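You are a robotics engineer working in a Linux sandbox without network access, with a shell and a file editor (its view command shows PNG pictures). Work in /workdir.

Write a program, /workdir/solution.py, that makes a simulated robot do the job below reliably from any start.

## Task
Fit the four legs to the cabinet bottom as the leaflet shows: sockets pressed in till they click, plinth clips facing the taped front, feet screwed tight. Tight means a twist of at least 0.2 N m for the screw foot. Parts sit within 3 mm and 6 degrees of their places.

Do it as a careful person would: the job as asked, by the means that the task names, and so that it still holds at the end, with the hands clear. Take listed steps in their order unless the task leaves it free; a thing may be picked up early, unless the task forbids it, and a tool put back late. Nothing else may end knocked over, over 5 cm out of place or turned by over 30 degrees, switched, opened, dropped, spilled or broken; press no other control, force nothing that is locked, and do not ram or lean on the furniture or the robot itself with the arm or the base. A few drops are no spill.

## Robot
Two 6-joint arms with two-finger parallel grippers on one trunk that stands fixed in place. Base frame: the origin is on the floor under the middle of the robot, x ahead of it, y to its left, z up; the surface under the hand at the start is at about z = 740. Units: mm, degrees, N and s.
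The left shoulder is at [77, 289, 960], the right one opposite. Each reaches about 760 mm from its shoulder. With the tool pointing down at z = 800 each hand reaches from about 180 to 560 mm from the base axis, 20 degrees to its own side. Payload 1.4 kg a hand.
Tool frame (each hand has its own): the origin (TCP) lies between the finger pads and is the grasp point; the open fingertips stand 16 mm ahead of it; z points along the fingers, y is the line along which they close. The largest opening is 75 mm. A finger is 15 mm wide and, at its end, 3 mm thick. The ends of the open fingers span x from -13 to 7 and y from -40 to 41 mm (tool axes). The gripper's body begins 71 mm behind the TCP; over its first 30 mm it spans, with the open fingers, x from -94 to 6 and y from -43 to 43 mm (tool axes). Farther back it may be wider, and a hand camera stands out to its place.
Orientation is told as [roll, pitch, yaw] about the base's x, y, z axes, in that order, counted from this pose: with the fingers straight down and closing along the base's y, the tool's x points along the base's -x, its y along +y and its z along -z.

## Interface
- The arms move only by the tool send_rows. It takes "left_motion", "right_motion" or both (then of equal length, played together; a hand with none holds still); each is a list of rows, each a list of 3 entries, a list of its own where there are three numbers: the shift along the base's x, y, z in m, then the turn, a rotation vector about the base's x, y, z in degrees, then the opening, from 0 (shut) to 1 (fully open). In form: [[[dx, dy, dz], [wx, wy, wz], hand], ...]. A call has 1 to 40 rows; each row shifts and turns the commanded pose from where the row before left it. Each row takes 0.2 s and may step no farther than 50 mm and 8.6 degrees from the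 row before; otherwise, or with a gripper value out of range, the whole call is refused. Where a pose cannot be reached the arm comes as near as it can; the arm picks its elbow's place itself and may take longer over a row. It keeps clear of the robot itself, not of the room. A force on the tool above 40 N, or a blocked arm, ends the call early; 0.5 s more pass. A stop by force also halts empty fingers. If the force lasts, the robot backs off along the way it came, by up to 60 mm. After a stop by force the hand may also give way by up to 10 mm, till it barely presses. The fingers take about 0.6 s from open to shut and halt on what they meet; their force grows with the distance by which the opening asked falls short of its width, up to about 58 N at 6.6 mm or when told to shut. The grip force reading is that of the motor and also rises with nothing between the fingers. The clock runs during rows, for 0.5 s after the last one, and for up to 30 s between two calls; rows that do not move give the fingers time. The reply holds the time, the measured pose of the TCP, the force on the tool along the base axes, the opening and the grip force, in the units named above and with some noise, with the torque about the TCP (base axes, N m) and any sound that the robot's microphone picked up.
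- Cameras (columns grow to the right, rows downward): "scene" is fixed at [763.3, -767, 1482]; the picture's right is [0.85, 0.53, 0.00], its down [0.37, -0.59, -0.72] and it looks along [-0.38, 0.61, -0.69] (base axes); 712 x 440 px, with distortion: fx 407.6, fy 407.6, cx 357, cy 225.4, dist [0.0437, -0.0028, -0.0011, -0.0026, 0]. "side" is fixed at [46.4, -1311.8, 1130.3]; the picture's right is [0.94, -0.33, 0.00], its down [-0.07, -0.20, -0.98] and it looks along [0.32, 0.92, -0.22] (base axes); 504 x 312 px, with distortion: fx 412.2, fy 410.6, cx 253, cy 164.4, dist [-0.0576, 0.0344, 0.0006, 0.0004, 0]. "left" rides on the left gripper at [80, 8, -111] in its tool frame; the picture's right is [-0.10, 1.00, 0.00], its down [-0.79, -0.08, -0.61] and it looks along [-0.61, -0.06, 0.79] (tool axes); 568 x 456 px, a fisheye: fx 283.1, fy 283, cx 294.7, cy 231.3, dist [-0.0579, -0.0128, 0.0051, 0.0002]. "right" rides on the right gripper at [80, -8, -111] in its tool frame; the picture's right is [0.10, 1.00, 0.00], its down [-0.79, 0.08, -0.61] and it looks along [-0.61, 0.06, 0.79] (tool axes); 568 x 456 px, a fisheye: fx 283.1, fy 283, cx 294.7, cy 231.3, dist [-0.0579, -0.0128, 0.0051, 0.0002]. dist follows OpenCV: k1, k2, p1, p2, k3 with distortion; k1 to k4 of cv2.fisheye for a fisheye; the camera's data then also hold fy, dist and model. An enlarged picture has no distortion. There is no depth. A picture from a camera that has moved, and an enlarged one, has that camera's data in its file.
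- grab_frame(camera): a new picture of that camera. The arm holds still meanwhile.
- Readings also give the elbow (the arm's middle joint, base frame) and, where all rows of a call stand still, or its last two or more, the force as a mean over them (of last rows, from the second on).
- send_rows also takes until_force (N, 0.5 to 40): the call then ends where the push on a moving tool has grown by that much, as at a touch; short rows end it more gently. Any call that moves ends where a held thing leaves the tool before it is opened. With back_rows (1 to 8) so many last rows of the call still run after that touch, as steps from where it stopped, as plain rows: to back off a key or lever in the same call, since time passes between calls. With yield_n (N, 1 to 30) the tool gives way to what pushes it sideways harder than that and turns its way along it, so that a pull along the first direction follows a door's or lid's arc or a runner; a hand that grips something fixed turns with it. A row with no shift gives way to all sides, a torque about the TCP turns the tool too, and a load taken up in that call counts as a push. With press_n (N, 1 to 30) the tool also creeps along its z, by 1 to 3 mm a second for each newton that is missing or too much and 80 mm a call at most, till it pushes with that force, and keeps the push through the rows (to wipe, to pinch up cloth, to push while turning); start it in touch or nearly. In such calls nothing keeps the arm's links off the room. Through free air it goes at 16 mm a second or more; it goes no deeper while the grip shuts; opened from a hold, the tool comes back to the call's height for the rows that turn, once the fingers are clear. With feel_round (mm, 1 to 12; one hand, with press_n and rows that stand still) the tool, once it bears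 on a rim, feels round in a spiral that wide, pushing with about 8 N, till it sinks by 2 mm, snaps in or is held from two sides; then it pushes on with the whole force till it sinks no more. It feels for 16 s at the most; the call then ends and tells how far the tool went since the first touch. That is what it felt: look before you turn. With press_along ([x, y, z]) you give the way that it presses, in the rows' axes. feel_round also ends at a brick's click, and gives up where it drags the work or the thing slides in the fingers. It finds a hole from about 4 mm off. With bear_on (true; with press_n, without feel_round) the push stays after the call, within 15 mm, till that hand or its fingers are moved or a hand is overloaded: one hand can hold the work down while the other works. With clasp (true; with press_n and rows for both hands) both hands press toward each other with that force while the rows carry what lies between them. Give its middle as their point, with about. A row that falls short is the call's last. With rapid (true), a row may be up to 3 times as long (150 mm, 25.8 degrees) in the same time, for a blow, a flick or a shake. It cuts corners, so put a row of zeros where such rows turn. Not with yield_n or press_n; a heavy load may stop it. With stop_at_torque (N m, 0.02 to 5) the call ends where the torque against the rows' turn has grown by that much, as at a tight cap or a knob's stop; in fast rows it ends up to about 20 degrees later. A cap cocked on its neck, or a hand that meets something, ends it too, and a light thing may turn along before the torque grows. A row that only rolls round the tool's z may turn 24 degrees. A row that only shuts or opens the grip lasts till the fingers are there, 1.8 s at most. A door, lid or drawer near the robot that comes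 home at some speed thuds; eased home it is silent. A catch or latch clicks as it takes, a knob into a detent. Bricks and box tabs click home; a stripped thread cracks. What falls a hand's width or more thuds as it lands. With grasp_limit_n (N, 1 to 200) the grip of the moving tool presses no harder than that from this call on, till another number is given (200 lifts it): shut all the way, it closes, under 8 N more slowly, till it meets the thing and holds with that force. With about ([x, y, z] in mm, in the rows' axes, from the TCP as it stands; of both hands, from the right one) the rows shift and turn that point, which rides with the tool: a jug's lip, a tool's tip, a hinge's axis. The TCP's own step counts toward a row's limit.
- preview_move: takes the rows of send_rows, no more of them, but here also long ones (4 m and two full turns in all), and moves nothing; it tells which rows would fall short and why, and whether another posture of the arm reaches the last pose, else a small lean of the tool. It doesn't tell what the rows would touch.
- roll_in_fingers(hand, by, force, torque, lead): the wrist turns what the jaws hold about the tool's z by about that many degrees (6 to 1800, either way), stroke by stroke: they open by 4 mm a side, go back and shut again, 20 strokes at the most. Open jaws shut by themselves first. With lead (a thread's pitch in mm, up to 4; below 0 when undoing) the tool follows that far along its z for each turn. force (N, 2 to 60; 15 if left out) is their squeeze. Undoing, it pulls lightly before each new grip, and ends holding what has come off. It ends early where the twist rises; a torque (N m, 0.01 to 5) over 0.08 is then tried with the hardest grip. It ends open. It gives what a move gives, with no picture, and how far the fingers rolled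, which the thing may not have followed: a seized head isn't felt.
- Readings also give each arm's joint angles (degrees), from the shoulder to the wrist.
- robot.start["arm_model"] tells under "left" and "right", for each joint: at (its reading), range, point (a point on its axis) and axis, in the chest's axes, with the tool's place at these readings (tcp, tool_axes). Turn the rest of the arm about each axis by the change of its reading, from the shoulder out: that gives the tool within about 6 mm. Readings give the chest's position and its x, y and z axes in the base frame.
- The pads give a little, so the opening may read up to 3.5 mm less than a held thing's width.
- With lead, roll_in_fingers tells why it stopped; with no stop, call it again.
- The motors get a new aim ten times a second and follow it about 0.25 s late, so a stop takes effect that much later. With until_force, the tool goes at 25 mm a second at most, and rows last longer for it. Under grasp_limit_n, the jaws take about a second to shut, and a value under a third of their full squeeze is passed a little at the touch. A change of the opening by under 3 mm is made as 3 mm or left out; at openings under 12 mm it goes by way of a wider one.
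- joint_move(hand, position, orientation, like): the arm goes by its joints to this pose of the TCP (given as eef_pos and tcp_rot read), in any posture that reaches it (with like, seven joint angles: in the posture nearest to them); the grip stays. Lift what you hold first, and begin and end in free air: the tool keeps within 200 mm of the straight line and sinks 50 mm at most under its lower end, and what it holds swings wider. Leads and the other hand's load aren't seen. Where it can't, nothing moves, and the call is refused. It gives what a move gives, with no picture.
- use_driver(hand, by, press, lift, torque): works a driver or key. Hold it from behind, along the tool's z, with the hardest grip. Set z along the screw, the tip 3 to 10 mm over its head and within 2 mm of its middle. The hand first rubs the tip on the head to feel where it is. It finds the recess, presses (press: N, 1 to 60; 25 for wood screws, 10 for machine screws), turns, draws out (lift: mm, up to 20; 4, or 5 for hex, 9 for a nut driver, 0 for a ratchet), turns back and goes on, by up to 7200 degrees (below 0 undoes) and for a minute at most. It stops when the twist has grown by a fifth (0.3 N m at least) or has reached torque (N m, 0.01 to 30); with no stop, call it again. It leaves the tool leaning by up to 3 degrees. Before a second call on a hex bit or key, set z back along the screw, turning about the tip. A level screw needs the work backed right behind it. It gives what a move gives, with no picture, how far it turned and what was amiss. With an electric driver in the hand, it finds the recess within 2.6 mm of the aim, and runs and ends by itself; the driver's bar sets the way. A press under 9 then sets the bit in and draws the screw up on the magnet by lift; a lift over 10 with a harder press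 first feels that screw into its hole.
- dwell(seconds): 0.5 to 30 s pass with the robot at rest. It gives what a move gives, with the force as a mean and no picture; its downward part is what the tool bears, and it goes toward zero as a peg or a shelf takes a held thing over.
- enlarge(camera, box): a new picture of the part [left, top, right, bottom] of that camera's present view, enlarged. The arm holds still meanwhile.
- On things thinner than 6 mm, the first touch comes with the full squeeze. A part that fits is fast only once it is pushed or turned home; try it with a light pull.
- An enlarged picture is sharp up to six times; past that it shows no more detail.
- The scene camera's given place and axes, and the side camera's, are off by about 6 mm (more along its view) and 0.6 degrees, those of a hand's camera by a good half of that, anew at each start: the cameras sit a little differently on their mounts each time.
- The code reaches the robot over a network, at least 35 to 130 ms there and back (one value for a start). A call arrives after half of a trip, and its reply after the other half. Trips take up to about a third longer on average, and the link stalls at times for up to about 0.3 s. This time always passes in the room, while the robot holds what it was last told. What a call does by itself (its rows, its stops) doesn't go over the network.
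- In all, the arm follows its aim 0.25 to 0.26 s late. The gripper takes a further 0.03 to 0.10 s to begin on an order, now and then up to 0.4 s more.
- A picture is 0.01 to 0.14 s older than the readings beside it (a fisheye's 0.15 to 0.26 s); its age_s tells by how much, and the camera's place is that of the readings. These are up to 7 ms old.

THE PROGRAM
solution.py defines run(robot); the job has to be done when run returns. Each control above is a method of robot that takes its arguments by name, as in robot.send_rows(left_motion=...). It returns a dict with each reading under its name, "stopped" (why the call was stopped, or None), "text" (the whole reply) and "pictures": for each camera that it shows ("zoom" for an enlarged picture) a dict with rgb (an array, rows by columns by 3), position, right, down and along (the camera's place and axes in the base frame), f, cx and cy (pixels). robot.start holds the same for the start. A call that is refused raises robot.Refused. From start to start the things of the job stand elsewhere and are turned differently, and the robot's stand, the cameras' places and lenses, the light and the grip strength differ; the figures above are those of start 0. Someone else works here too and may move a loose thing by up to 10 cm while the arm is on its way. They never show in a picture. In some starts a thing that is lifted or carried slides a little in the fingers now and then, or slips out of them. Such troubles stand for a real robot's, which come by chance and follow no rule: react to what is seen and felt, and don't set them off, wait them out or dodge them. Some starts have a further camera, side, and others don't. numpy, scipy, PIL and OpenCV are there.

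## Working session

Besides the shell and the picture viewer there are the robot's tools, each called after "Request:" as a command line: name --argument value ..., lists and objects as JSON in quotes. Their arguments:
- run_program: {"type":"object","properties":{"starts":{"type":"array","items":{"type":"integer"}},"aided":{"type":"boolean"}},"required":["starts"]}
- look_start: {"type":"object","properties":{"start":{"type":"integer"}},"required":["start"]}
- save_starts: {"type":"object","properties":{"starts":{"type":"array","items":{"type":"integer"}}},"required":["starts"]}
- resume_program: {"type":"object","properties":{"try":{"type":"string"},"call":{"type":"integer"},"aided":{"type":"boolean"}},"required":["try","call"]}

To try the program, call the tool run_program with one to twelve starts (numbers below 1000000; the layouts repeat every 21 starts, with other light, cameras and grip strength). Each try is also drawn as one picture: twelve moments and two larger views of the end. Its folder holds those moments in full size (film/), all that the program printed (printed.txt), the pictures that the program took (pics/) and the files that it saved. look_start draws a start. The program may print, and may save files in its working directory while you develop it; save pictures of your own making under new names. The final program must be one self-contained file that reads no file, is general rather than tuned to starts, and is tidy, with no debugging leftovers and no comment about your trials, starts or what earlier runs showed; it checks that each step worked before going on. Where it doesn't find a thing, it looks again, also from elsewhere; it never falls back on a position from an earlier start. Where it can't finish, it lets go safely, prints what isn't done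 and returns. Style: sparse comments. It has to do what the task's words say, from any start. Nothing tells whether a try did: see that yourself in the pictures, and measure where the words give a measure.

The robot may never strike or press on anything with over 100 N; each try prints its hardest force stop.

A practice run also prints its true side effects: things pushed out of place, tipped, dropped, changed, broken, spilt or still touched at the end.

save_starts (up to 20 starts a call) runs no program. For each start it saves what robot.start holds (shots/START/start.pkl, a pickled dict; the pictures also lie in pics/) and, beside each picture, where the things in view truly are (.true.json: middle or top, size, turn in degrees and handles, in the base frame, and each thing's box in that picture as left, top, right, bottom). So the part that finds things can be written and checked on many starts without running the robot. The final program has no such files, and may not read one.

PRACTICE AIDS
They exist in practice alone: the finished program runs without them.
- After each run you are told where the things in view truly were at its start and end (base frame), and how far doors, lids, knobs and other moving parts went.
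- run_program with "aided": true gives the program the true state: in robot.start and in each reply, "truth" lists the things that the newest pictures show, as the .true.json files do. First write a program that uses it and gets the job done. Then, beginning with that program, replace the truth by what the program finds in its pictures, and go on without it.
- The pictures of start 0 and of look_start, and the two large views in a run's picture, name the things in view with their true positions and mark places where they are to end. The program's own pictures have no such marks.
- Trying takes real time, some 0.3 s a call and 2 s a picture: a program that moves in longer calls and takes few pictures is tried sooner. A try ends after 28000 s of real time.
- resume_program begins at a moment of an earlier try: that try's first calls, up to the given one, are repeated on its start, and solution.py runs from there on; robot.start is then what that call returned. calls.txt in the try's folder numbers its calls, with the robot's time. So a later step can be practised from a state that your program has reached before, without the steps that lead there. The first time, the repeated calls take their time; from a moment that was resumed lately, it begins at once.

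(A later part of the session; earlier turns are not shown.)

```bash
cd /workdir && cat src/d_arm.py
```

```text
# ---------------------------------------------------------------- the arms

FULL_OPENING = 75.0
FINGERS = {side: finger_shape([side]) for side in (-1, 1)}
PALM = palm_shape()
PANEL = panel_shape()
JOINTS = [0, 1, 3, 4, 5, 6]
FINGER_POINTS = np.array([(x, y, z + 1.1) for z, edge, *faces in FINGER_SECTIONS[1:] for y in faces
                          for x in np.linspace(edge, 6, int((6 - edge) / 24) + 2)])
BODY_POINTS = np.array([*itertools.product(np.linspace(-98, 9, 5), np.linspace(-47, 47, 5), (-60,)),
                        *itertools.product((-98, -45, 9), (-47, 0, 47), (-90,)),
                        *itertools.product((15, 40, 62), (-16, 16), (-108,)),
                        *((x, y, z) for x, z in ((70, -120), (90, -102), (106, -124), (85, -139))
                          for y in (-23, 0, 23)),
                        *(circle(34, -170, 6) - 44 * EX)])
MOTOR_POINTS = np.vstack([circle(37, out, 14) for out in (50, 68, 86, 103)])


def hand_points(opening):
    """Points on the outside of the hand, in tool axes."""
    finger = FINGER_POINTS + EY * opening / 2
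    return np.vstack([finger, finger * (1, -1, 1), BODY_POINTS])


class Chain:
    """Kinematics of one arm as its motors tell them."""

    def __init__(self, model, chest):
        self.rest = np.array(model['at'])[JOINTS] * DEG
        self.limits = np.array(model['range'])[JOINTS] * DEG
        self.points = np.array(model['point'])[JOINTS] + chest
        self.axes = unit(np.array(model['axis'])[JOINTS])
        self.screws = np.zeros((6, 4, 4))
        self.screws[:, :3] = [np.cross(a, np.c_[np.eye(3), -p], axis=0) for p, a in zip(self.points, self.axes)]
        u, _, vt = np.linalg.svd(np.array(model['tool_axes']).T)
        self.tool = frame(np.array(model['tcp']) + chest, u @ vt)
        P, A = self.points, self.axes
        wrist = P[5] + A[5] * ((P[4] - P[5]) @ A[5])
        self.wrist = apply(inv(self.tool), wrist)
        self.base = P[0]
        self.shoulder = (norm((P[1] - P[0])[:2]), P[1][2])
        self.links = (norm(P[2] - P[1]), norm(P[3] - P[2]), norm(wrist - P[3]))
        self.signs, self.zero = np.ones(6), np.zeros(6)
        at_rest = self.solve(self.tool)[0]
        self.signs = np.sign(np.diag(self.solve(self.forward(self.rest + 0.01 * np.eye(6)))[0] - at_rest))
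        self.zero = self.rest - self.signs * at_rest

    def forward(self, q, joints=False):
        """The tool's pose for a stack of joint angles, and if asked for, each joint's point and axis."""
        angles = (q - self.rest)[..., None, None]
        links = np.eye(4) + np.sin(angles) * self.screws + (1 - np.cos(angles)) * (self.screws @ self.screws)
        links = list(itertools.accumulate(np.moveaxis(links, -3, 0), np.matmul))
        M = links[-1] @ self.tool
        if not joints:
            return M
        links = np.stack(links, -3)[..., :3, :]
        return M, dot(links[..., :3], self.points[:, None]) + links[..., 3], dot(links[..., :3], self.axes[:, None])

    def solve(self, M, bend=0.0):
        """Joint angles for a stack of poses, with the elbow bent at least so far, and the reach in mm left unused."""
        x, z = M[..., :3, 0], M[..., :3, 2]
        wrist = M[..., :3, :3] @ self.wrist + M[..., :3, 3]
        d = wrist - self.base
        swing = np.arctan2(d[..., 1], d[..., 0])
        out = np.stack([np.cos(swing), np.sin(swing), 0 * swing], -1)
        across = np.cross(EZ, out)
        pitch = np.arctan2(dot(z, out), z[..., 2]) % (2 * np.pi)
        upper, fore, drop = self.links
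        r = dot(d, out) - self.shoulder[0] - drop * np.sin(pitch)
        h = wrist[..., 2] - self.shoulder[1] - drop * np.cos(pitch)
        span = np.hypot(r, h)
        elbow = np.arccos(np.clip((span ** 2 - upper ** 2 - fore ** 2) / (2 * upper * fore), -1, np.cos(bend)))
        lift = np.arctan2(r, h) - np.arctan2(fore * np.sin(elbow), upper + fore * np.cos(elbow))
        hinge = unit(np.cross(across, z))
        roll = np.arctan2(dot(np.cross(hinge, x), z), dot(hinge, x))
        yaw = np.arcsin(np.clip(dot(z, across), -1, 1))
        angles = np.stack([swing, lift, elbow, pitch - lift - elbow, yaw, roll], -1)
        return self.zero + self.signs * angles, upper + fore - span


class Arm:
    """One arm with its camera. Poses are true ones, through a calibration against the panel."""

    SPREADS = np.r_[30, 30, 8, np.array([1.0, 1.0, 5.0]) * DEG,            # base
                    0.8, 0.8, 0.8, np.full(3, 0.5 * DEG),                  # camera
                    np.array([0.1, 1.5, 1.5, 4, 3, 5]) * DEG,              # joint zeros
                    np.array([0.08, 0.08, 0.5, 0.5]) * DEG,                # sag per N m
                    np.array([0.04, 0.05, 0.05]) * DEG, 1.5, 1.5, 1.5]     # play, link lengths
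    PLAY = np.array([0.14, 0.05, 0.05]) * DEG
    STIFFNESS = np.array([80.0, 80, 80, 10, 10, 10])
    FRICTION = np.array([0.13, 0.2, 0.2, 0.24, 0.28, 0.2]) * DEG
    LOADED_FRICTION = np.array([0, 0.4, 0, 0, 0, 0]) * DEG                 # more, with the upper arm level
    LOOSE_JOINTS = [0, 4, 5]
    MARGINS = np.array([3, 3, 3, 2.5, 12, 4]) * DEG
    MOST_WRIST_TORQUE = 2.4
    MOST_STRETCH = 22.0
    OUTLINE = np.float32(hand_points(56).T)

    def __init__(self, link, name):
        self.link, self.name = link, name
        self.side = 1 if name == 'left' else -1
        self.chain = Chain(link.reply['arm_model'][name], np.array(link.reply['chest position']))
        self.camera = inv(self.reading()) @ camera_pose(link.reply['pictures'][name])
        self.forget()
        self.q = self.aim = self.command = self.chain.solve(self.reading())[0]
        self.heading, self.play = np.zeros(6), np.zeros(3)
        self.rows, self.trail = [], []
        self.opening, self.caution = FULL_OPENING, 0
        self.load = self.grasp = None

    def forget(self):
        self.errors, self.sights, self.gain = np.zeros(len(self.SPREADS)), [], np.ones(3)
        self.stretch = self.MOST_STRETCH

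    def reading(self):
        reply = self.link.reply
        R = Rotation.from_euler('xyz', reply[self.name + '_tcp_rot'], degrees=True).as_matrix()
        return frame(reply[self.name + '_eef_pos'], R @ TOOL_DOWN)

    def width(self):
        return self.link.reply[self.name + '_gripper_width']

    def twist(self):
        """The torque with which the work resists a clockwise turn."""
        return self.link.reply[self.name + '_ft_torque'][2]

    def track(self, q):
        self.play = self.play_after(q)
        self.q = q

    def play_after(self, q):
        return np.clip(self.play + (q - self.q)[self.LOOSE_JOINTS] / self.PLAY, -1, 1)

    def true_camera(self, reading, play, errors=None):
        e = self.errors if errors is None else errors
        q = self.chain.solve(reading)[0]
        M, P, A = self.chain.forward(q, True)
        weights = np.array([14, 10, 8, 9]) / 1000
        centres = np.array([(P[1] + P[2]) / 2, (P[2] + P[3]) / 2, (P[3] + P[4]) / 2, apply(M, (-30, 0, -110))])
        moments = [A[j] @ np.cross(weights[j - 1:] @ (centres[j - 1:] - P[j]), -EZ) for j in range(1, 5)]
        q = q + e[12:18]
        q[1:5] += e[18:22] * (moments - np.array([10, 5, 0, 0]))
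        q[self.LOOSE_JOINTS] += (e[22:25] - self.PLAY) * play
        stretch = frame(e[25:28] @ unit(P[2:5] - P[1:4]))
        C = stretch @ self.chain.forward(q) @ inv(M) @ reading @ self.camera @ frame(e[6:9], rot(e[9:12]))
        return self.base_error(e) @ C

    @staticmethod
    def base_error(e):
        middle = np.array([450, 0, PANEL_Z])
        return frame(middle + e[:3], rot(e[3:6])) @ frame(-middle)

    def pose(self):
        return self.true_camera(self.reading(), self.play) @ inv(self.camera)

    def reading_for(self, M, play=None):
        """What the motors have to read for the tool to be truly at M."""
        reading = self.chain.forward(self.joints_for(M)[0])
        for _ in range(3):
            now = self.play_after(self.chain.solve(reading)[0]) if play is None else play
            reading = nudge(reading, offset(self.true_camera(reading, now) @ inv(self.camera), M))
        return reading

    def joints_for(self, M):
        """Joint readings for a stack of true poses, and how far in mm each is from the arm's limits."""
        e = self.errors
        flange = inv(self.base_error(e)) @ M @ self.camera @ inv(self.camera @ frame(e[6:9], rot(e[9:12])))
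        q, spare = self.chain.solve(flange, 15 * DEG)
        q = q - e[12:18]
        return q, np.minimum(self.room(q, spare), self.room(*self.chain.solve(frame(EX * self.stretch) @ flange)))

    def room(self, q, spare):
        angles = np.minimum(q - self.chain.limits[:, 0], self.chain.limits[:, 1] - q) - self.MARGINS
        return np.minimum(spare - 6, 2 * angles.min(-1) / DEG)

    def body_gap(self, q, push=0):
        """How far the hand is commanded clear of the robot's beam and shoulders, with a downward push of so many N."""
        if push:
            M, P, A = self.chain.forward(q, True)
            q = q - push / 1000 * np.cross(A, M[..., None, :3, 3] - P)[..., 2] / self.STIFFNESS
        M = np.float32(self.chain.forward(q))
        x, y, z = np.moveaxis(M[..., :3, :3] @ self.OUTLINE + M[..., :3, 3:], -2, 0)
        return np.minimum(np.maximum(x - 179, z - 877), np.hypot(x - 60, abs(y) - 300) - 83).min(-1) - self.caution

    def motor_points(self, M):
        """Points on the motor that stands out from the wrist, for a stack of poses of the tool."""
        wrist, z = M[..., :3, :3] @ self.chain.wrist + M[..., :3, 3], M[..., :3, 2]
        axis = unit(np.cross(z, np.cross(EZ, wrist - self.chain.base)))
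        return wrist[..., None, :] + MOTOR_POINTS @ np.stack([z, np.cross(axis, z), axis], -2)

    def find_stretch(self):
        """The joints' errors cost as much reach as they shift the tool in a middling posture."""
        q = self.chain.solve(tool_pose(self.chain.base * (1, 1, 0) + (350, 0, 900), 0, 0))[0]
        self.stretch = offset(self.chain.forward(q + self.errors[12:18]), self.chain.forward(q))[0]

    def pose_at(self, q):
        e = self.errors
        return (self.base_error(e) @ self.chain.forward(q + e[12:18]) @ self.camera @ frame(e[6:9], rot(e[9:12]))
                @ inv(self.camera))

    def within_reach(self, M):
        """M, drawn toward the shoulder if the arm can't get there."""
        inward = unit((self.chain.base - M[:3, 3]) * (1, 1, 0))
        q, room = self.joints_for(np.array([frame(inward * d) @ M for d in range(0, 61, 2)]))
        return M if room[0] > -2 else self.pose_at(q[np.argmax(room > -2)])

    def held(self):
        """The load's pose in tool axes."""
        return self.camera @ self.load.pose

    def carrying(self, pose):
        """The tool's pose that brings the load to this one."""
        return pose @ inv(self.held())

    def misfit(self):
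        return np.median([norm(offset(self.true_camera(reading, play), C)[:3]) for reading, play, C, _ in self.sights])

    def calibrate(self, view, information):
        """Takes in where the camera truly was for this view."""
        spread = np.linalg.inv(information) + np.linalg.inv(slack(0.25, 0.25, 0.05, 0.05))
        self.sights.append((view.reading, view.play, view.pose, np.linalg.cholesky(np.linalg.inv(spread)).T))

        def misses(x):
            return np.concatenate([L @ offset(self.true_camera(reading, play, x * self.SPREADS), C)
                                   for reading, play, C, L in self.sights])

        x = self.errors / self.SPREADS
        for _ in range(2):
            r = misses(x)
            J = np.array([misses(x + 1e-3 * e) - r for e in np.eye(len(x))]).T * 1e3
            weight = np.ones(len(r))
            for _ in range(4):
                step = -np.linalg.solve(J.T @ (weight[:, None] * J) + np.eye(len(x)), J.T @ (weight * r) + x)
                weight = np.repeat(1 / (1 + ((r + J @ step).reshape(-1, 6) ** 2).mean(1) / 9), 6)
            x = x + step
        self.errors = x * self.SPREADS

    def find_fingers(self, views):
        """Corrects the camera's place on the hand from how the open fingers show."""
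        hand = Body(finger_shape((-1, 1), FULL_OPENING), inv(self.camera))
        for view in views:
            view.riders = [hand, Body(PALM, hand.pose)]
        fit(views, [hand], {hand: slack(6, 8, 0.05, 0.05)}, reach=8)
        self.camera = inv(hand.pose)
        for view in views:
            view.riders = self.riders()

    def riders(self):
        back = inv(self.camera)
        bodies = [Body(FINGERS[side], back @ frame((0, side * self.width() / 2, 0))) for side in (-1, 1)]
        return bodies + [Body(PALM, back)] + ([self.load] if self.load else [])

    def look(self, points=None, margin=10):
        """A new view: the whole picture, or the part with these points enlarged."""
        pose = self.true_camera(self.reading(), self.play)
        if points is None:
            picture = self.link.call('grab_frame', camera=self.name)['pictures'][self.name]
        else:
            whole = self.link.whole[self.name]
            uv = whole.pixels(apply(inv(pose), points))
            half = min(max(np.ptp(uv, axis=0).max() / 2 + margin, 48), 150)
            middle = np.clip((uv.min(0) + uv.max(0)) / 2, half, whole.size - half - 1)
            corners = np.rint(np.r_[middle - half, middle + half]).astype(int)
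            picture = self.link.call('enlarge', camera=self.name, box=corners.tolist())['pictures']['zoom']
        view = View(picture, pose, self.gain, self.riders())
        view.reading, view.play = self.reading(), self.play
        return view

    def queue(self, commands, wait=0):
        """Adds rows that command these joint angles, then rows that stand still. Nothing moves before send."""
        steps = []
        for q in commands:
            q = np.clip(q, *self.chain.limits.T)
            step = offset(self.chain.forward(self.command), self.chain.forward(q))
            count = int(max(norm(step[:3]) / 48, norm(step[3:]) / (8.4 * DEG))) + 1
            steps += [step / count] * count
            self.command = q
            self.trail.append(q)
        self.rows += [[(step[:3] / 1000).tolist(), (step[3:] / DEG).tolist(), self.opening / FULL_OPENING]
                      for step in steps + [np.zeros(6)] * wait]
        return self

    def send(self, wait=1, free=True, **options):
        """Plays the queued rows and tells whether they were stopped; free means that they end touching nothing."""
        rows, trail, stopped, short = self.queue([], wait).rows, self.trail, None, None
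        self.rows, self.trail = [], []
        while rows and not (stopped or short):
            reply = self.link.call('send_rows', **{self.name + '_motion': rows[:40]}, **options)
            reports = ' '.join(str(value) for key, value in reply.items() if 'out of reach' in key)
            stopped, short = reply['stopped'], re.search(r'row (\d+): (.*); short by ([\d.]+) mm', reports)
            rows = rows[int(short[1]) - 1 if short else 40:]
        if short:
            self.take_back(rows, float(short[3]))
            self.caution += 4 * ('body' in short[2] and self.caution < 16)
        self.aim = self.chain.solve(self.reading())[0]
        if len(trail) > 2:
            self.track(self.aim - (trail[-1] - trail[-3]))
        self.track(self.aim)
        if stopped:
            self.heading = np.zeros(6)
        if stopped or free:
            self.command = self.q + self.lag()
        if self.load and self.width() < self.grasp.width - 12:
            pose, self.load = self.pose() @ self.held(), None
            raise Lost('it slipped out of the fingers', pose)
        if free and (stopped or short):
            raise Trouble(stopped or short[2])
        return bool(stopped or short)

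    def take_back(self, rows, short):
        """Takes rows that were not played out of the command; the first of them fell short by so many mm."""
        steps = np.array([np.r_[np.multiply(shift, 1000), np.multiply(turned, DEG)] for shift, turned, _ in rows])
        steps[0] *= min(1, short / (norm(steps[0, :3]) + 1e-6))
        M = self.chain.forward(self.command)
        for step in steps[::-1]:
            M = nudge(M, -step)
        self.command = self.chain.solve(M)[0]

    def lag(self):
        """How far friction keeps each joint behind its command."""
        return self.heading * (self.FRICTION + self.LOADED_FRICTION * abs(np.sin(self.aim[1])))

    def follow(self, path, force=None, point=None, twist=0.0):
        """Queues these joint readings, leading each joint by its friction and by what a force and a twist take."""
        for q in path:
            self.heading, self.aim = np.clip(self.heading + (q - self.aim) / (0.08 * DEG), -1, 1), q
            self.queue([q + self.lag() + (0 if force is None else self.lead(q, force, point, twist))])
        return self

    def sweep(self, path):
        """Queues a smooth move through a list of joint readings."""
        path = np.array([self.aim, *path])
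        dense = np.vstack([np.linspace(a, b, 3, endpoint=False) for a, b in zip(path, path[1:])] + [path[-1:]])
        poses = [self.chain.forward(q) for q in dense]
        gaps = [offset(a, b) for a, b in zip(poses, poses[1:])]
        length = np.r_[0, np.cumsum([max(norm(g[:3]) / 42, norm(g[3:]) / (7.6 * DEG), 1e-6) for g in gaps])]
        count = int(length[-1] + 2.6)
        speed = np.minimum(1, np.minimum(np.arange(count) + 1, count - np.arange(count)) / 2.5)
        marks = np.cumsum(speed) / speed.sum() * length[-1]
        return self.follow(np.array([np.interp(marks, length, column) for column in dense.T]).T)

    def glide(self, M, speed=12.0):
        """Queues a straight move of the tool to M, at about speed mm a row."""
        here = self.pose_at(self.aim)
        for goal in [M] if self.joints_for(M)[1] > -2 else [nudge(here, offset(here, M) / 2), M]:
            start = self.chain.forward(self.aim)
            step = offset(start, self.reading_for(self.within_reach(goal)))
            count = int(max(norm(step[:3]) / speed, norm(step[3:]) / (5 * DEG))) + 1
            self.follow(self.chain.solve(np.array([nudge(start, step * (i + 1) / count) for i in range(count)]))[0])
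        return self

    def jacobian(self, q, point):
        """How a point of the tool moves, and the tool turns, with each joint."""
        M, P, A = self.chain.forward(q, True)
        return np.c_[np.cross(A, apply(M, point) - P), A].T

    def settle(self, M, point=(0, 0, 0), within=0.8, tries=4):
        """Corrects until this point of the tool is where M has it."""
        for _ in range(tries):
            now = self.pose()
            miss, twist = apply(M, point) - apply(now, point), offset(now, M)[3:]
            straight = norm(twist) < 0.8 * DEG
            if norm(miss[:2]) < within and abs(miss[2]) < 1.5 and straight:
                return
            J = self.jacobian(self.q, point)
            used, step = 3 if straight else 6, np.zeros(6)
            step[:used] = np.linalg.solve(J[:used, :used], np.r_[miss, twist][:used])
            step[abs(step) * np.linalg.norm(J[:3] + 100 * J[3:], axis=0) < 0.25] = 0
            self.follow([self.q + step * min(1, 3 * DEG / (abs(step).max() + 1e-9))]).send(2)

    def lead(self, q, force, point, twist=0.0):
        """How far the joints must be led for this point of the tool to push with a force (N) and a twist (N m).

        Where that would be too much for the wrist, the push is slanted toward the fingers' line.
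        """
        J = self.jacobian(q, point)
        lever, force = J[:3, 3] / 1000, np.array(force, float)
        excess = lever @ force - np.clip(lever @ force, -self.MOST_WRIST_TORQUE, self.MOST_WRIST_TORQUE)
        force[:2] -= excess * lever[:2] / (lever[:2] @ lever[:2] + 1e-9)
        return J.T @ np.r_[force / 1000, 0, 0, twist] / self.STIFFNESS

    def bear(self, force, point=(0, 0, 0), twist=0.0, rows=3):
        """Queues a push from where the tool stands."""
        goal = self.aim + self.lag() + self.lead(self.aim, force, point, twist)
        return self.queue(np.linspace(self.command, goal, rows + 1)[1:])

    def relax(self):
        self.heading = np.zeros(6)
        return self.bear((0, 0, 0), rows=1 + int(abs(self.command - self.aim).max() / (3 * DEG)))

    def grip(self, width):
        self.opening = width
        return self.queue([], 2)


class Link:
    """The robot, with its newest readings and the sounds heard."""

    def __init__(self, robot):
        self.robot, self.reply, self.heard = robot, robot.start, ''
        self.whole = {name: View(robot.start['pictures'][name], np.eye(4)) for name in HANDS}

    def call(self, name, **arguments):
        try:
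            reply = getattr(self.robot, name)(**arguments)
        except self.robot.Refused as refusal:
            raise Trouble(f'{name} was refused: {refusal}') from refusal
        if 'left_eef_pos' in reply:
            self.reply = reply
        self.heard += str(reply.get('heard') or '')
        return reply


# ---------------------------------------------------------------- the panel

def white_gain(rgb):
    white = np.median(rgb.reshape(-1, 3), 0) + 1e-3
    return white[1] / white


def plan_view(view, colour, points, bodies=()):
    """How well the colour fits at each of a grid of points; nan where it can't be seen."""
    uv, seen = view.project(points)
    values = view.likeness(view.colours(uv), colour)
    seen &= view.colours(uv).max(-1) > 6
    seen[seen] = ~view.hidden(points[seen], bodies, grow=2)
    return np.where(seen, values, np.nan)


def find_panel(view, near=(450, 0), within=220):
    """The panel's rough pose: a white rectangle with yellow tape along one short side."""
    cell = 5.0
    xs, ys = np.arange(100, 900, cell), np.arange(-450, 450, cell)
    grid = np.stack([*np.meshgrid(xs, ys), np.full((len(ys), len(xs)), PANEL_Z)], -1)
    yellow = np.nan_to_num(plan_view(view, 'yellow', grid)).astype(np.float32)
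    white = np.nan_to_num(plan_view(view, 'white', grid) + yellow - 0.5).astype(np.float32)
    patch = np.stack(np.meshgrid(*[np.arange(-48, 49) * cell] * 2), -1)
    best, allowed = (0, None), np.hypot(xs - near[0], ys[:, None] - near[1]) < within
    for yaw, size in itertools.product(np.arange(0, 360, 4) * DEG, (0.92, 1.0, 1.08)):
        x, y = np.moveaxis(patch @ rot(EZ * yaw)[:2, :2] / size, -1, 0)
        out = np.maximum(abs(x) - 132, abs(y) - 150)
        outline = (out < 0) * (0.3 + 0.7 * (out > -25)) - 1.0 * ((out > 3) & (out < 25))
        tape = 3.0 * ((abs(x) < 55) & (abs(y + 132) < 18))
        score = allowed * (cv2.filter2D(white, -1, np.float32(outline)) + cv2.filter2D(yellow, -1, np.float32(tape)))
        row, column = np.unravel_index(score.argmax(), score.shape)
        if score[row, column] > best[0]:
            best = (score[row, column], level(xs[column], ys[row], PANEL_Z, yaw))
    if best[1] is None:
        raise Trouble('the panel does not show')
    return best[1]


def sight_panel(view, panel, others=(), rough=False):
    """Corrects the view's pose from the panel's edges; returns the share found and the information."""
    start, best = view.pose, (0, view.pose, None)
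    for reach in ((40, 20, 60) if rough else (0, 15, 40)):
        view.pose = start
        if reach:
            fit([view], [panel], {view: slack(12, 12, 4, 4)}, others, reach, 2.5)
        information = fit([view], [panel], {view: slack(15, 15, 5, 5)}, others, 6)
        share = rate([view], panel, others)[0]
        if share > best[0]:
            best = (share, view.pose, information[view])
        if best[0] > 0.8:
            break
    view.pose = best[1]
    return best[0], best[2]


def panel_poses(arm, panel, count, clear):
    """Postures, as unlike each other as may be, from which the camera sees most of the panel."""
    rng = np.random.default_rng(0)
    middle = panel.pose[:3, 3]
    marks = apply(panel.pose, PANEL.points[::6])
    probe, options = arm.link.whole[arm.name], []
    probe.riders = arm.riders()
    for _ in range(1500):
        p = middle + rng.uniform((-220, -160, 130), (80, 160, 210)) + EY * arm.side * 70
        heading, tilt, roll = rng.uniform((-130, -25, -12), (130, 55, 12)) * DEG
        M = tool_pose(p, heading, tilt) @ turn(EX, roll)
        q, room = arm.joints_for(M)
        probe.pose = M @ arm.camera
        if room < 8 or probe.pose[2, 3] < PANEL_Z + 150 or p[0] < 300 or arm.side * p[1] < -40 or not clear(M):
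            continue
        uv, seen = probe.project(marks)
        if (seen & (uv[:, 1] > 15) & ~probe.hidden(marks, ())).mean() > 0.7:
            options.append(q)
    chosen = [arm.q]
    while options and len(chosen) <= count:
        gaps = np.linalg.norm((np.array(options)[:, None] - chosen) * (0.7, 1, 1, 1, 1, 0.6), axis=2).min(1)
        chosen.append(options.pop(int(gaps.argmax())))
    tour = [chosen.pop(0)]
    while chosen:
        tour.append(chosen.pop(int(np.argmin([abs(q - tour[-1]).max() for q in chosen]))))
    return tour[1:]
```

```bash
cd /workdir && cat src/c_vision.py src/e_find.py
```

```text
# ---------------------------------------------------------------- pictures

def camera_pose(picture):
    u, _, vt = np.linalg.svd(np.array([picture['right'], picture['down'], picture['along']], float).T)
    return frame(picture['position'], u @ vt)


def ramp(x, lo, hi):
    return np.clip((x - lo) / (hi - lo), 0, 1)


class Body:
    def __init__(self, shape, pose):
        self.shape, self.pose = shape, pose


class View:
    """A picture, the camera's pose, and the bodies that ride with the camera (in its frame)."""

    def __init__(self, picture, pose, gain=(1, 1, 1), riders=()):
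        self.pose, self.riders = pose, list(riders)
        self.focal = np.array([picture['f'], picture.get('fy', picture['f'])], float)
        self.centre = np.array([picture['cx'], picture['cy']], float)
        self.model, self.dist = picture.get('model'), picture.get('dist')
        self.raw = np.asarray(picture['rgb'])
        self.size = np.array(self.raw.shape[1::-1])
        self.balance(gain)

    def balance(self, gain):
        self.rgb = cv2.GaussianBlur(self.raw.astype(np.float32), (0, 0), 0.7) * np.float32(gain)
        red, green, blue = self.rgb[::4, ::4].transpose(2, 0, 1)
        wood = (red > 1.2 * blue + 4) & (red < 1.6 * green) & (red > green)
        self.wood = float(np.percentile(green[wood], 70) if wood.mean() > 0.03 else 0.65 * np.percentile(green, 85))

    def pixels(self, X):
        """Pixels of points given in the camera's frame."""
        if self.model == 'fisheye':
            r = np.hypot(X[..., 0], X[..., 1]) + 1e-9
            a = np.arctan2(r, X[..., 2])
            k, a2 = self.dist, a * a
            u = X[..., :2] * (a * (1 + a2 * (k[0] + a2 * (k[1] + a2 * (k[2] + a2 * k[3])))) / r)[..., None]
        else:
            u = X[..., :2] / np.maximum(X[..., 2:], 1e-3)
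        return u * self.focal + self.centre

    def project(self, points):
        """Pixels of base-frame points, and which of them lie in the picture."""
        X = apply(inv(self.pose), points)
        uv = self.pixels(X)
        ahead = X[..., 2] > 0.45 * np.linalg.norm(X, axis=-1)
        return uv, ahead & (uv > 3).all(-1) & (uv < self.size - 4).all(-1)

    def colours(self, uv, image=None):
        uv = uv.astype(np.float32)
        return cv2.remap(self.rgb if image is None else image, uv[..., 0], uv[..., 1], cv2.INTER_LINEAR,
                         borderMode=cv2.BORDER_REPLICATE)

    def likeness(self, rgb, colour):
        """How well each colour fits the named one, from 0 to 1."""
        red, green, blue = np.moveaxis(rgb, -1, 0)
        warm = (red - blue) / (red + blue + 12)
        light = green / self.wood
        if colour == 'orange':
            return ramp((red - green) / (red + green + 10), 0.19, 0.28)
        if colour == 'yellow':
            return ramp((np.minimum(red, green) - blue) / (green + 10), 0.35, 0.5) * ramp(green / (red + 1), 0.9, 0.98)
        if colour == 'white':
            return ramp(warm, 0.14, 0.07) * ramp(light, 0.75, 1.05)
        plain = ramp(warm + 0.17 * light, 0.27, 0.19) * ramp(warm, -0.26, -0.17)
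        if colour == 'grey in any light':
            plain = ramp(warm + 0.17 * np.minimum(light, 1), 0.37, 0.26) * ramp(warm, -0.3, -0.2)
            return plain * ramp(light, 0.02, 0.08)
        if colour == 'grey':
            return plain * ramp(light, 0.08, 0.2) * ramp(light, 1.5, 1.2)
        return np.maximum(ramp(light, 0.3, 0.18), plain * ramp(light, 0.65, 0.42))

    def placed(self, body):
        return self.pose @ body.pose if body in self.riders else body.pose

    def hidden(self, points, bodies, but=None, grow=0.6):
        out = np.zeros(len(points), bool)
        for body in itertools.chain(self.riders, bodies):
            if body is not but:
                back = inv(self.placed(body))
                out |= body.shape.hides(apply(back, self.pose[:3, 3]), apply(back, points), grow)
        return out


class Edges:
    """The edges of one body as one view should show them, and what the picture has across each."""

    def __init__(self, view, body, others, reach):
        self.view, self.body = view, body
        shape, M = body.shape, view.placed(body)
        eye = apply(inv(M), view.pose[:3, 3])
        sight = unit(eye - shape.points)
        a, b = (sight * shape.normal_a).sum(1), (sight * shape.normal_b).sum(1)
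        contour = a * b <= 0
        index = np.flatnonzero(contour | ((np.minimum(a, b) > 0.12) & ~shape.smooth))
        world = apply(M, shape.points[index])
        keep = view.project(world)[1] & ~shape.hides(eye, shape.points[index], -0.25)
        keep[keep] = ~view.hidden(world[keep], others, body)
        index = index[keep]
        self.count = len(index)
        if not self.count:
            return
        self.points = P = shape.points[index]
        outward = unit(np.cross(shape.tangents[index], sight[index]))
        first, second = shape.normal_a[index], shape.normal_b[index]
        facing = second - first * dot(first, second)[:, None] if shape.colour == 'white' else first + second
        outward *= np.where((outward * facing).sum(1) < 0, -1, 1)[:, None]
        self.outer = contour[index] & ~shape.hides(eye, eye + (P + 0.8 * outward - eye) * 3)
        if shape.colour == 'white':
            self.outer = (second[:, 2] > 0.5) | (self.outer & (first[:, 2] > 0.5))
        # Faces that are seen at a slant mirror the light, those that face upward most of all.
        glancing = (0.55, 0) if view.model else (0.85, 0.45)
        self.shiny = ~shape.smooth[index] & np.any([(c > 0) & (c < np.where(n @ M[2, :3] > 0.7, *glancing))
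                                                    for c, n in ((a[index], first), (b[index], second))], 0)
        probes = np.array([P, P + 0.1 * shape.tangents[index], P + 0.1 * outward])
        self.uv, ahead, aside = view.project(apply(M, probes))[0]
        along = unit(ahead - self.uv)
        self.normal = along[:, ::-1] * (1, -1)
        self.normal *= np.where(((aside - self.uv) * self.normal).sum(1) < 0, -1, 1)[:, None]
        self.scale = float(np.median(np.linalg.norm(aside - self.uv, axis=1))) * 10
        self.clear = np.minimum(1, np.linalg.norm(ahead - self.uv, axis=1) * 10 * shape.spacing / 2.5)
        self.measure(along, int(np.ceil(reach * self.scale)) + 5)

    def measure(self, along, half):
        view, colour = self.view, self.body.shape.colour
        self.steps = np.arange(-half, half + 1.0)
        line = self.uv[:, None] + self.steps[:, None] * self.normal[:, None]
        rgb = sum(view.colours(line + k * along[:, None]) for k in (-1, 0, 1)) / 3
        slope = np.gradient(rgb, axis=1)
        like = view.likeness(rgb, colour)
        inside, outside = np.roll(like, 3, 1), np.roll(like, -3, 1)
        if colour == 'grey' and view.model is None:
            inside = np.maximum(inside, 0.8 * np.roll(view.likeness(rgb, 'grey in any light'), 3, 1))
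        size = np.linalg.norm(slope, axis=2) / 1.73
        if colour == 'white':
            size, gate = np.maximum(-slope[..., 2], 0), 0.3 + 0.7 * inside
        else:
            change = ramp(slope.sum(2), -1, 1) if colour == 'black' else 1 - 0.6 * np.minimum(inside, outside)
            gate = np.where(self.outer[:, None], (0.15 + 0.85 * inside) * (0.2 + 0.8 * change),
                            0.6 * np.minimum(inside, outside))
            if colour == 'black':
                least = np.where(self.outer[:, None], 0.6, 0.6 * np.maximum(inside, outside))
                gate[self.shiny] = np.maximum(gate, least)[self.shiny]
        before, after = np.roll(size, 1, 1), np.roll(size, -1, 1)
        peak = (size > before) & (size >= after) & (abs(self.steps) < half - 2)
        contrast = (size / (2.0 + 0.03 * rgb.mean(2))) ** 2
        rank = size / (size.max(1, keepdims=True) + 1e-6)
        self.strength = peak * gate * contrast / (1 + contrast) * (0.7 + 0.3 * rank)
        self.place = self.steps + peak * 0.5 * (after - before) / np.maximum(2 * size - before - after, 1e-6)

    def best_shift(self, reach):
        """The shift in the picture that lays most edges on something."""
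        span = reach * self.scale
        step = max(1.0, span / 12)
        grid = np.arange(-span, span + 0.1, step)
        shifts = np.stack(np.meshgrid(grid, grid), -1).reshape(-1, 2)
        width = 2 * int(step + 0.7) + 1
        wide = cv2.blur(cv2.dilate(self.strength.astype(np.float32), np.ones((1, width))), (width, 1))
        columns = np.clip(np.rint(self.normal @ shifts.T - self.steps[0]).astype(int), 0, len(self.steps) - 1)
        votes = self.clear @ np.take_along_axis(wide, columns, 1)
        return shifts[np.argmax(votes * (1 - 0.1 * (shifts ** 2).sum(1) / span ** 2))]

    def match(self, window, shift=(0, 0)):
        expected = self.normal @ shift
        self.window = max((window + self.body.shape.roughness) * self.scale, 1.2)
        merit = self.strength * np.exp(-0.5 * ((self.place - expected[:, None]) / self.window) ** 2)
        pick = (np.arange(self.count), merit.argmax(1))
        self.found = self.place[pick]
        self.weight = self.strength[pick] * (abs(self.found - expected) < 2.5 * self.window) * self.clear

    def linearise(self):
        """Residuals in pixels, and their slopes for steps of the body and of the camera."""
        view, M = self.view, self.view.placed(self.body)
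        world = apply(M, self.points)
        X = apply(inv(view.pose), world)
        uv = view.pixels(np.array([X, X + 0.01 * EX, X + 0.01 * EY, X + 0.01 * EZ]))
        slope = ((uv[1:] - uv[0]) * self.normal).sum(2).T * 100
        residual = ((uv[0] - self.uv) * self.normal).sum(1) - self.found
        if self.body in view.riders:
            return residual, np.c_[slope, np.cross(X - self.body.pose[:3, 3], slope)], None
        slope = slope @ view.pose[:3, :3].T
        return (residual, np.c_[slope, np.cross(world - M[:3, 3], slope)],
                -np.c_[slope, np.cross(world - view.pose[:3, 3], slope)])

    def support(self):
        """The weight of the outline that lies on an edge of the picture, of the whole outline, and all edges' merit."""
        near = np.exp(-0.5 * (self.place / max(0.9, (0.45 + self.body.shape.roughness) * self.scale)) ** 2)
        found = np.minimum(1, np.where(self.outer, 1.4, 2.2) * (self.strength * near).max(1))
        weight = self.clear * self.outer
        return weight @ found, weight.sum(), self.clear @ (found - 0.15)


def slack(xy, z, lean, yaw):
    """Prior information from the spreads of a pose, in mm and degrees."""
    return np.diag(1 / np.array([xy, xy, z, lean * DEG, lean * DEG, yaw * DEG]) ** 2)


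def slack_along(R, shifts, turns):
    """The same, for spreads along and about the axes of R."""
    axes = np.kron(np.eye(2), R)
    return axes @ np.diag(1 / np.r_[shifts, np.array(turns) * DEG] ** 2) @ axes.T


def all_edges(views, targets, others, reach):
    riders = {body for view in views for body in view.riders}
    blockers = [body for body in dict.fromkeys([*targets, *others]) if body not in riders]
    sets = [Edges(view, body, blockers, reach) for view in views for body in targets
            if body in view.riders or body not in riders]
    return [edges for edges in sets if edges.count > 5]


def rate(views, body, others=()):
    """The share of the body's outline that the views show, and a merit to choose between poses by."""
    found, whole, merit = np.sum([(0, 0, 0)] + [edges.support() for edges in all_edges(views, [body], others, 1)], 0)
    return found / (whole + 4), merit


def fit(views, targets, loose, others=(), reach=5.0, finest=0.4):
    """Moves the loose bodies and views so that the targets' edges lie on those of the pictures.

    loose maps each to its prior information. Returns the information of each after the fit.
    """
    index = {thing: slice(6 * i, 6 * i + 6) for i, thing in enumerate(loose)}
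    first = {thing: thing.pose for thing in loose}
    windows = [reach * 0.4]
    while windows[-1] > finest * 1.01:
        windows.append(max(finest, windows[-1] * 0.55))
    for stage, window in enumerate(windows + [finest]):
        sets = all_edges(views, targets, others, reach * 1.3 if stage == 0 else window * 2.5)
        for edges in sets:
            edges.match(window, edges.best_shift(reach) if stage == 0 and reach > 1.5 else (0, 0))
        for step in range(4):
            H, g = np.zeros((6 * len(loose),) * 2), np.zeros(6 * len(loose))
            for thing, prior in loose.items():
                H[index[thing], index[thing]] = prior
                g[index[thing]] = prior @ offset(first[thing], thing.pose)
            for edges in sets:
                residual, by_body, by_view = edges.linearise()
                width = edges.window * (4 if step == 0 and stage == 0 else 0.6)
                weight = edges.weight / (1 + (residual / width) ** 2) / (0.5 * edges.window) ** 2
                slopes = [(index[t], J) for t, J in ((edges.body, by_body), (edges.view, by_view))
                          if t in loose and J is not None]
                for rows, A in slopes:
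                    g[rows] += A.T @ (weight * residual)
                    for columns, B in slopes:
                        H[rows, columns] += A.T @ (weight[:, None] * B)
            change = -np.linalg.solve(H, g)
            for thing in loose:
                thing.pose = nudge(thing.pose, change[index[thing]])
    return {thing: H[rows, rows] for thing, rows in index.items()}


# ---------------------------------------------------------------- finding the parts

class Kind:
    """A sort of part: its shape, how many turns about z look alike (0: all), and the ways it can rest.

    From one of its slants it sinks into a rest that is nearer to upright.
    """

    def __init__(self, name, shape, count, fold, sure, rests, slants=()):
        self.name, self.shape, self.count, self.fold, self.sure = name, shape, count, fold, sure
        self.rests, self.slants = ([self.resting(rot(EY * pitch * DEG) @ rot(EZ * spin * DEG)) for pitch, spin in each]
                                   for each in (rests, slants))
        self.filling = shape.filling(4)
        self.hull = Shape()
        self.hull.solid(shape.corners)
        self.hull.done()

    def resting(self, R):
        corners = self.shape.corners @ R.T
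        return frame((*-(R @ self.shape.centre)[:2], -corners[:, 2].min()), R)

    def yaws(self, rest, step):
        if abs(rest[2, 2]) < 0.99 or self.fold == 1:
            return np.arange(0, 360, step) * DEG
        return np.arange(0, 180, step) * DEG if self.fold == 2 else [0.0]


SOCKET = Kind('socket', socket_shape(), 4, 2, 0.78, [(0, 0), (23.3, 0), (180, 0), (104.5, 0), (112, 90)],
              [(50, 0), (50, 90)])
TUBE = Kind('tube', tube_shape(), 4, 6, 0.6, [(0, 0), (90, 0), (180, 0)])
CLIP = Kind('clip', clip_shape(), 2, 1, 0.66, [(0, 0), (90, 90), (90, -90), (90, 0)])
FOOT = Kind('foot', foot_shape(), 4, 0, 0.7, [(0, 0), (73.8, 0), (180, 0)], [(92, 0)])
KINDS = (SOCKET, TUBE, CLIP, FOOT)


class Part(Body):
    def __init__(self, kind, pose):
        super().__init__(kind.shape, pose)
        self.kind, self.home = kind, False

    def middle(self):
        return apply(self.pose, self.shape.centre)

    def corners(self):
        return apply(self.pose, self.shape.corners)


def open_pixels(view):
    """Where the picture shows the scene, rather than the hand or the lens's rim."""
    mask = cv2.erode(np.uint8(view.rgb.max(2) > 5), np.ones((3, 3)))
    rows, columns = np.indices(mask.shape)
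    mask[np.hypot(columns - view.centre[0], rows - view.centre[1]) < 0.9 * view.focal[0]] = 1
    for body in view.riders:
        for piece in body.shape.pieces:
            points = np.linspace(piece[:, None], piece[None], 5).reshape(-1, 3)
            outline = cv2.convexHull(np.int32(view.pixels(apply(body.pose, points))))
            cv2.fillConvexPoly(mask, outline, 0)
            cv2.polylines(mask, [outline], True, 0, 5)
    return mask


class Carving:
    """How much each cell above a stretch of table shows in the colour of a part, in all views that have it."""

    CELL = 5.0
    COLOURS = ('black', 'grey', 'orange')

    def __init__(self, views, low, high):
        self.origin = np.array([*low, TABLE_Z + 3])
        axes = [np.arange(a, b, self.CELL, dtype=np.float32) for a, b in zip(self.origin, (*high, TABLE_Z + 125))]
        grid = np.stack(np.meshgrid(*axes, indexing='ij'), -1)
        sums = np.zeros((*grid.shape[:3], 5), np.float32)
        for view in views:
            uv, seen = view.project(grid.reshape(len(grid), -1, 3))
            layers = np.stack([view.likeness(view.rgb, colour) for colour in self.COLOURS], -1)
            layers = np.dstack([layers, layers.max(2)]).astype(np.float32)
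            weight = seen * view.colours(uv, np.float32(open_pixels(view)))
            sums += np.dstack([view.colours(uv, layers) * weight[..., None], weight]).reshape(sums.shape)
        solid = ramp(sums[..., 3] / (sums[..., 4] + 0.15), 0.55, 0.88) * ramp(sums[..., 4], 1.2, 2)
        self.cells = {colour: solid * ramp(sums[..., i] / (sums[..., 3] + 1e-3), 0.3, 0.65)
                      for i, colour in enumerate(self.COLOURS)}

    def guesses(self, kind):
        """Places where a part of this kind may lie, as (score, poses to try there)."""
        cells = self.cells[kind.shape.colour]
        padded = np.pad(cells, ((14, 14), (14, 14), (0, 8)))
        spots = np.argwhere(cv2.blur(cells[:, :, :9].sum(2), (5, 5))[::2, ::2] > 1) * 2
        around = np.stack(np.meshgrid(*[np.arange(-12, 13) * 6.0] * 2, np.arange(3, 110, 6.0)), -1).reshape(-1, 3)
        heights = (TABLE_Z, BOARD_Z, PANEL_Z)

        def mean(points, M):
            steps = np.rint((apply(M, points) - self.origin * EZ) / self.CELL + (14, 14, 0)).astype(int).clip(0)
            index = np.ravel_multi_index(steps.T, padded.shape) + (spots @ np.array(padded.strides[:2]) // 4)[:, None]
            return padded.ravel()[index].mean(1)

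        tables = []
        for rest in kind.rests:
            gap = kind.hull.distance(apply(inv(rest), around))
            inner, outer = apply(rest, kind.filling), around[(gap > 5) & (gap < 12)]
            inner, outer = inner[::len(inner) // 150 + 1], outer[::len(outer) // 150 + 1]
            poses = [[level(0, 0, z, yaw) for z in heights] for yaw in kind.yaws(rest, 20)]
            tables.append(np.array([[mean(inner, M) - 0.6 * mean(outer, M) for M in row] for row in poses]))
        places, left = [], np.max([table.max((0, 1)) for table in tables], 0)
        while len(left) and left.max() > 0.3 and len(places) < kind.count + 6:
            near, options = np.linalg.norm(spots - spots[left.argmax()], axis=1) * self.CELL, []
            for rest, table in zip(kind.rests, tables):
                table, yaws = table * (near < 16), np.array(kind.yaws(rest, 20))
                for rank in range(4):
                    i, j, k = np.unravel_index(table.argmax(), table.shape)
                    if table[i, j, k] > left.max() - 0.15:
                        pose = level(*(self.origin[:2] + spots[k] * self.CELL), heights[j], yaws[i]) @ rest
                        options.append((table[i, j, k] + 0.1 * (rest is kind.rests[0]) - 0.03 * rank, pose))
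                    table[abs(wrap(yaws - yaws[i])) < 50 * DEG] = 0
            places.append((left.max(), [pose for _, pose in sorted(options, key=lambda option: -option[0])]))
            left[near < 35] = 0
        return places


def look_alikes(kind, pose):
    """Poses that a rough sighting can't tell from this one."""
    if kind is TUBE:
        ends = [np.eye(4), frame((0, 0, 96), rot(EX * np.pi))]
        return [pose @ end @ turn(EZ, spin * DEG) for end in ends for spin in (0, 20, 40)]
    if kind is SOCKET and abs(pose[2, 2]) > 0.5:
        return [pose @ turn(EZ, spin * DEG) for spin in (0, 60, 120)]
    return [pose]


def nearest_views(views, point, count=3):
    marks = point + np.r_[circle(30, 0, 4), [(0, 0, 0), (0, 0, 25)]]

    def worth(view):
        seen, away = view.project(marks)[1] & ~view.hidden(marks, ()), view.pose[:3, 3] - point
        return seen.mean() ** 2 * (0.5 + unit(away)[2]) / norm(away)

    return sorted(views, key=worth)[-count:]


def best_fit(views, kind, poses, others, reach, enough=1.0):
    """Fits a part from each of these poses in turn, till one shows well enough; returns the best as (share, part)."""
    kept, results = [view.pose for view in views], []
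    for pose in poses:
        part = Part(kind, pose)
        if reach > 4:
            fit(views, [part], {part: slack(reach, 6, 5, 25)}, others, reach, 2)
        loose = {view: slack(1, 1, 0.15, 0.15) for view in views if len(views) > 1}
        fit(views, [part], {part: slack_along(part.pose[:3, :3], (4, 4, 4), (5, 5, 12)), **loose}, others, 3, 0.6)
        results.append((*rate(views, part, others), part))
        for view, old in zip(views, kept):
            view.pose = old
        if results[-1][0] > enough:
            break
    share, _, part = max(results, key=lambda result: result[1])
    return share, part


def overlap(a, b):
    return (b.kind.hull.distance(apply(inv(b.pose) @ a.pose, a.kind.filling)) < 0).mean() > 0.15


def find_parts(views, low, high, wanted, known, others):
    """Parts on a stretch of table beside the known ones; wanted tells how many of each kind at most."""
    carving, found = Carving(views, low, high), []
    places = [(score, kind, poses) for kind in wanted if wanted[kind] > 0 for score, poses in carving.guesses(kind)]
    places.sort(key=lambda place: -place[0])

    def lacking(kind):
        return sum(part.kind is kind for part in found) < wanted[kind]

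    def take(part, near):
        share, part = best_fit(near, part.kind, look_alikes(part.kind, part.pose), others + known + found, 3)
        if (lacking(part.kind) and share > 0.5 and TABLE_Z - 8 < part.corners()[:, 2].min() < PANEL_Z + 14
                and not any(overlap(part, other) for other in known + found)):
            found.append(part)

    for tries in (2, 12):
        doubtful = []
        for score, kind, poses in places:
            middle = Part(kind, poses[0]).middle()
            if lacking(kind) and not any(norm(middle - part.middle()) < 32 for part in known + found):
                near, starts = nearest_views(views, middle), poses[:tries if score > 0.5 else 1]
                share, part = best_fit(near, kind, starts, others + known + found, 10, kind.sure)
                if share > kind.sure:
                    take(part, near)
                elif share > 0.4:
                    doubtful.append((share, part, near))
    for _, part, near in sorted(doubtful, key=lambda sighting: -sighting[0]):
        take(part, near)
    return found


class LeafletFinder:
    """Finds the lower edge of the leaflet, which stands beyond the panel, in the views that it is shown."""

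    CELL = 4.0
    AHEAD, ASIDE = np.arange(100, 440, CELL), np.arange(-480, 480, CELL)

    def __init__(self, panel):
        self.facing = level(*panel.pose[:2, 3], TABLE_Z, wrap(yaw_of(panel.pose), np.pi / 2))
        self.grid = apply(self.facing, np.stack(np.broadcast_arrays(self.AHEAD, self.ASIDE[:, None], 0), -1))
        self.white = self.seen = 0

    def add(self, view):
        white = plan_view(view, 'white', self.grid)
        self.white, self.seen = self.white + np.nan_to_num(white), self.seen + np.isfinite(white)

    def nearest_pose(self):
        return self.facing @ level(175, 0, 0)

    def pose(self):
        """The middle of the edge, with x pointing away from the leaflet's face."""
        white = np.float32(self.white / (self.seen + 0.5))
        patch = np.stack(np.meshgrid(*[np.arange(-62, 63) * self.CELL] * 2), -1)
        best = (-np.inf, None)
        for yaw in np.arange(-36, 37, 1.5) * DEG:
            x, y = np.moveaxis(patch @ rot(EZ * yaw)[:2, :2], -1, 0)
            strip = (abs(x) < 16) * np.where((x > 0) & (abs(y) < 210), 1, -1.0 * (abs(y) < 240))
            score = cv2.filter2D(white, -1, np.float32(strip), borderType=cv2.BORDER_CONSTANT) * (self.AHEAD > 165)
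            row, column = np.unravel_index(score.argmax(), score.shape)
            if score[row, column] > best[0]:
                best = (score[row, column], self.facing @ level(self.AHEAD[column], self.ASIDE[row], 0, yaw))
        return best[1]
```

```bash
cd /workdir && sleep 150; tail -15 /tmp/fake17.txt | cut -c1-200; awk 'length>120' solution.py | wc -l; grep -c "traced\|pickle\|open(" solution.py; python3 -m pyflakes solution.py 2>&1 | head
```

```text
0
0
python3.13: No module named pyflakes
```

```bash
cd /workdir && sleep 60; pgrep -fa fake.py; tail -25 /tmp/fake17.txt | cut -c1-200
```

```text
  !! t132 force [ 7.  -0.4 43.5 -1.5 -3.2  0. ]
  !! t330 misses tube [-0.6 -2.6] 120.21648818461462
  !! t330 force [-16.7  -6.8  -9.5   2.6  -6.2   0. ]
  !! t647 force [-18.1   0.8   5.3  -1.1  -4.8   3.2]
  !! t834 force [38.7  2.5  7.  -3.1  8.8  6.4]
  !! t1211 hand hits clip [ 403.5 -113.   803.5]
All four legs are fitted.
BAD foot (92, 104) [ 92. 104.  82.] 156.83300379289852 11.788852227986052
BAD foot (-92, -104) [ -92. -104.   82.] -141.79549258120358 1.0137968192791649
BAD foot (-92, 104) [-92. 104.  82.] -139.76098517188382 3.207376005442806
BAD foot (92, -104) [  92. -104.   82.] -145.29164211096167 1.0207243718422767
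END 17 sim 1230 calls 474 pics 108 cpu 196
```

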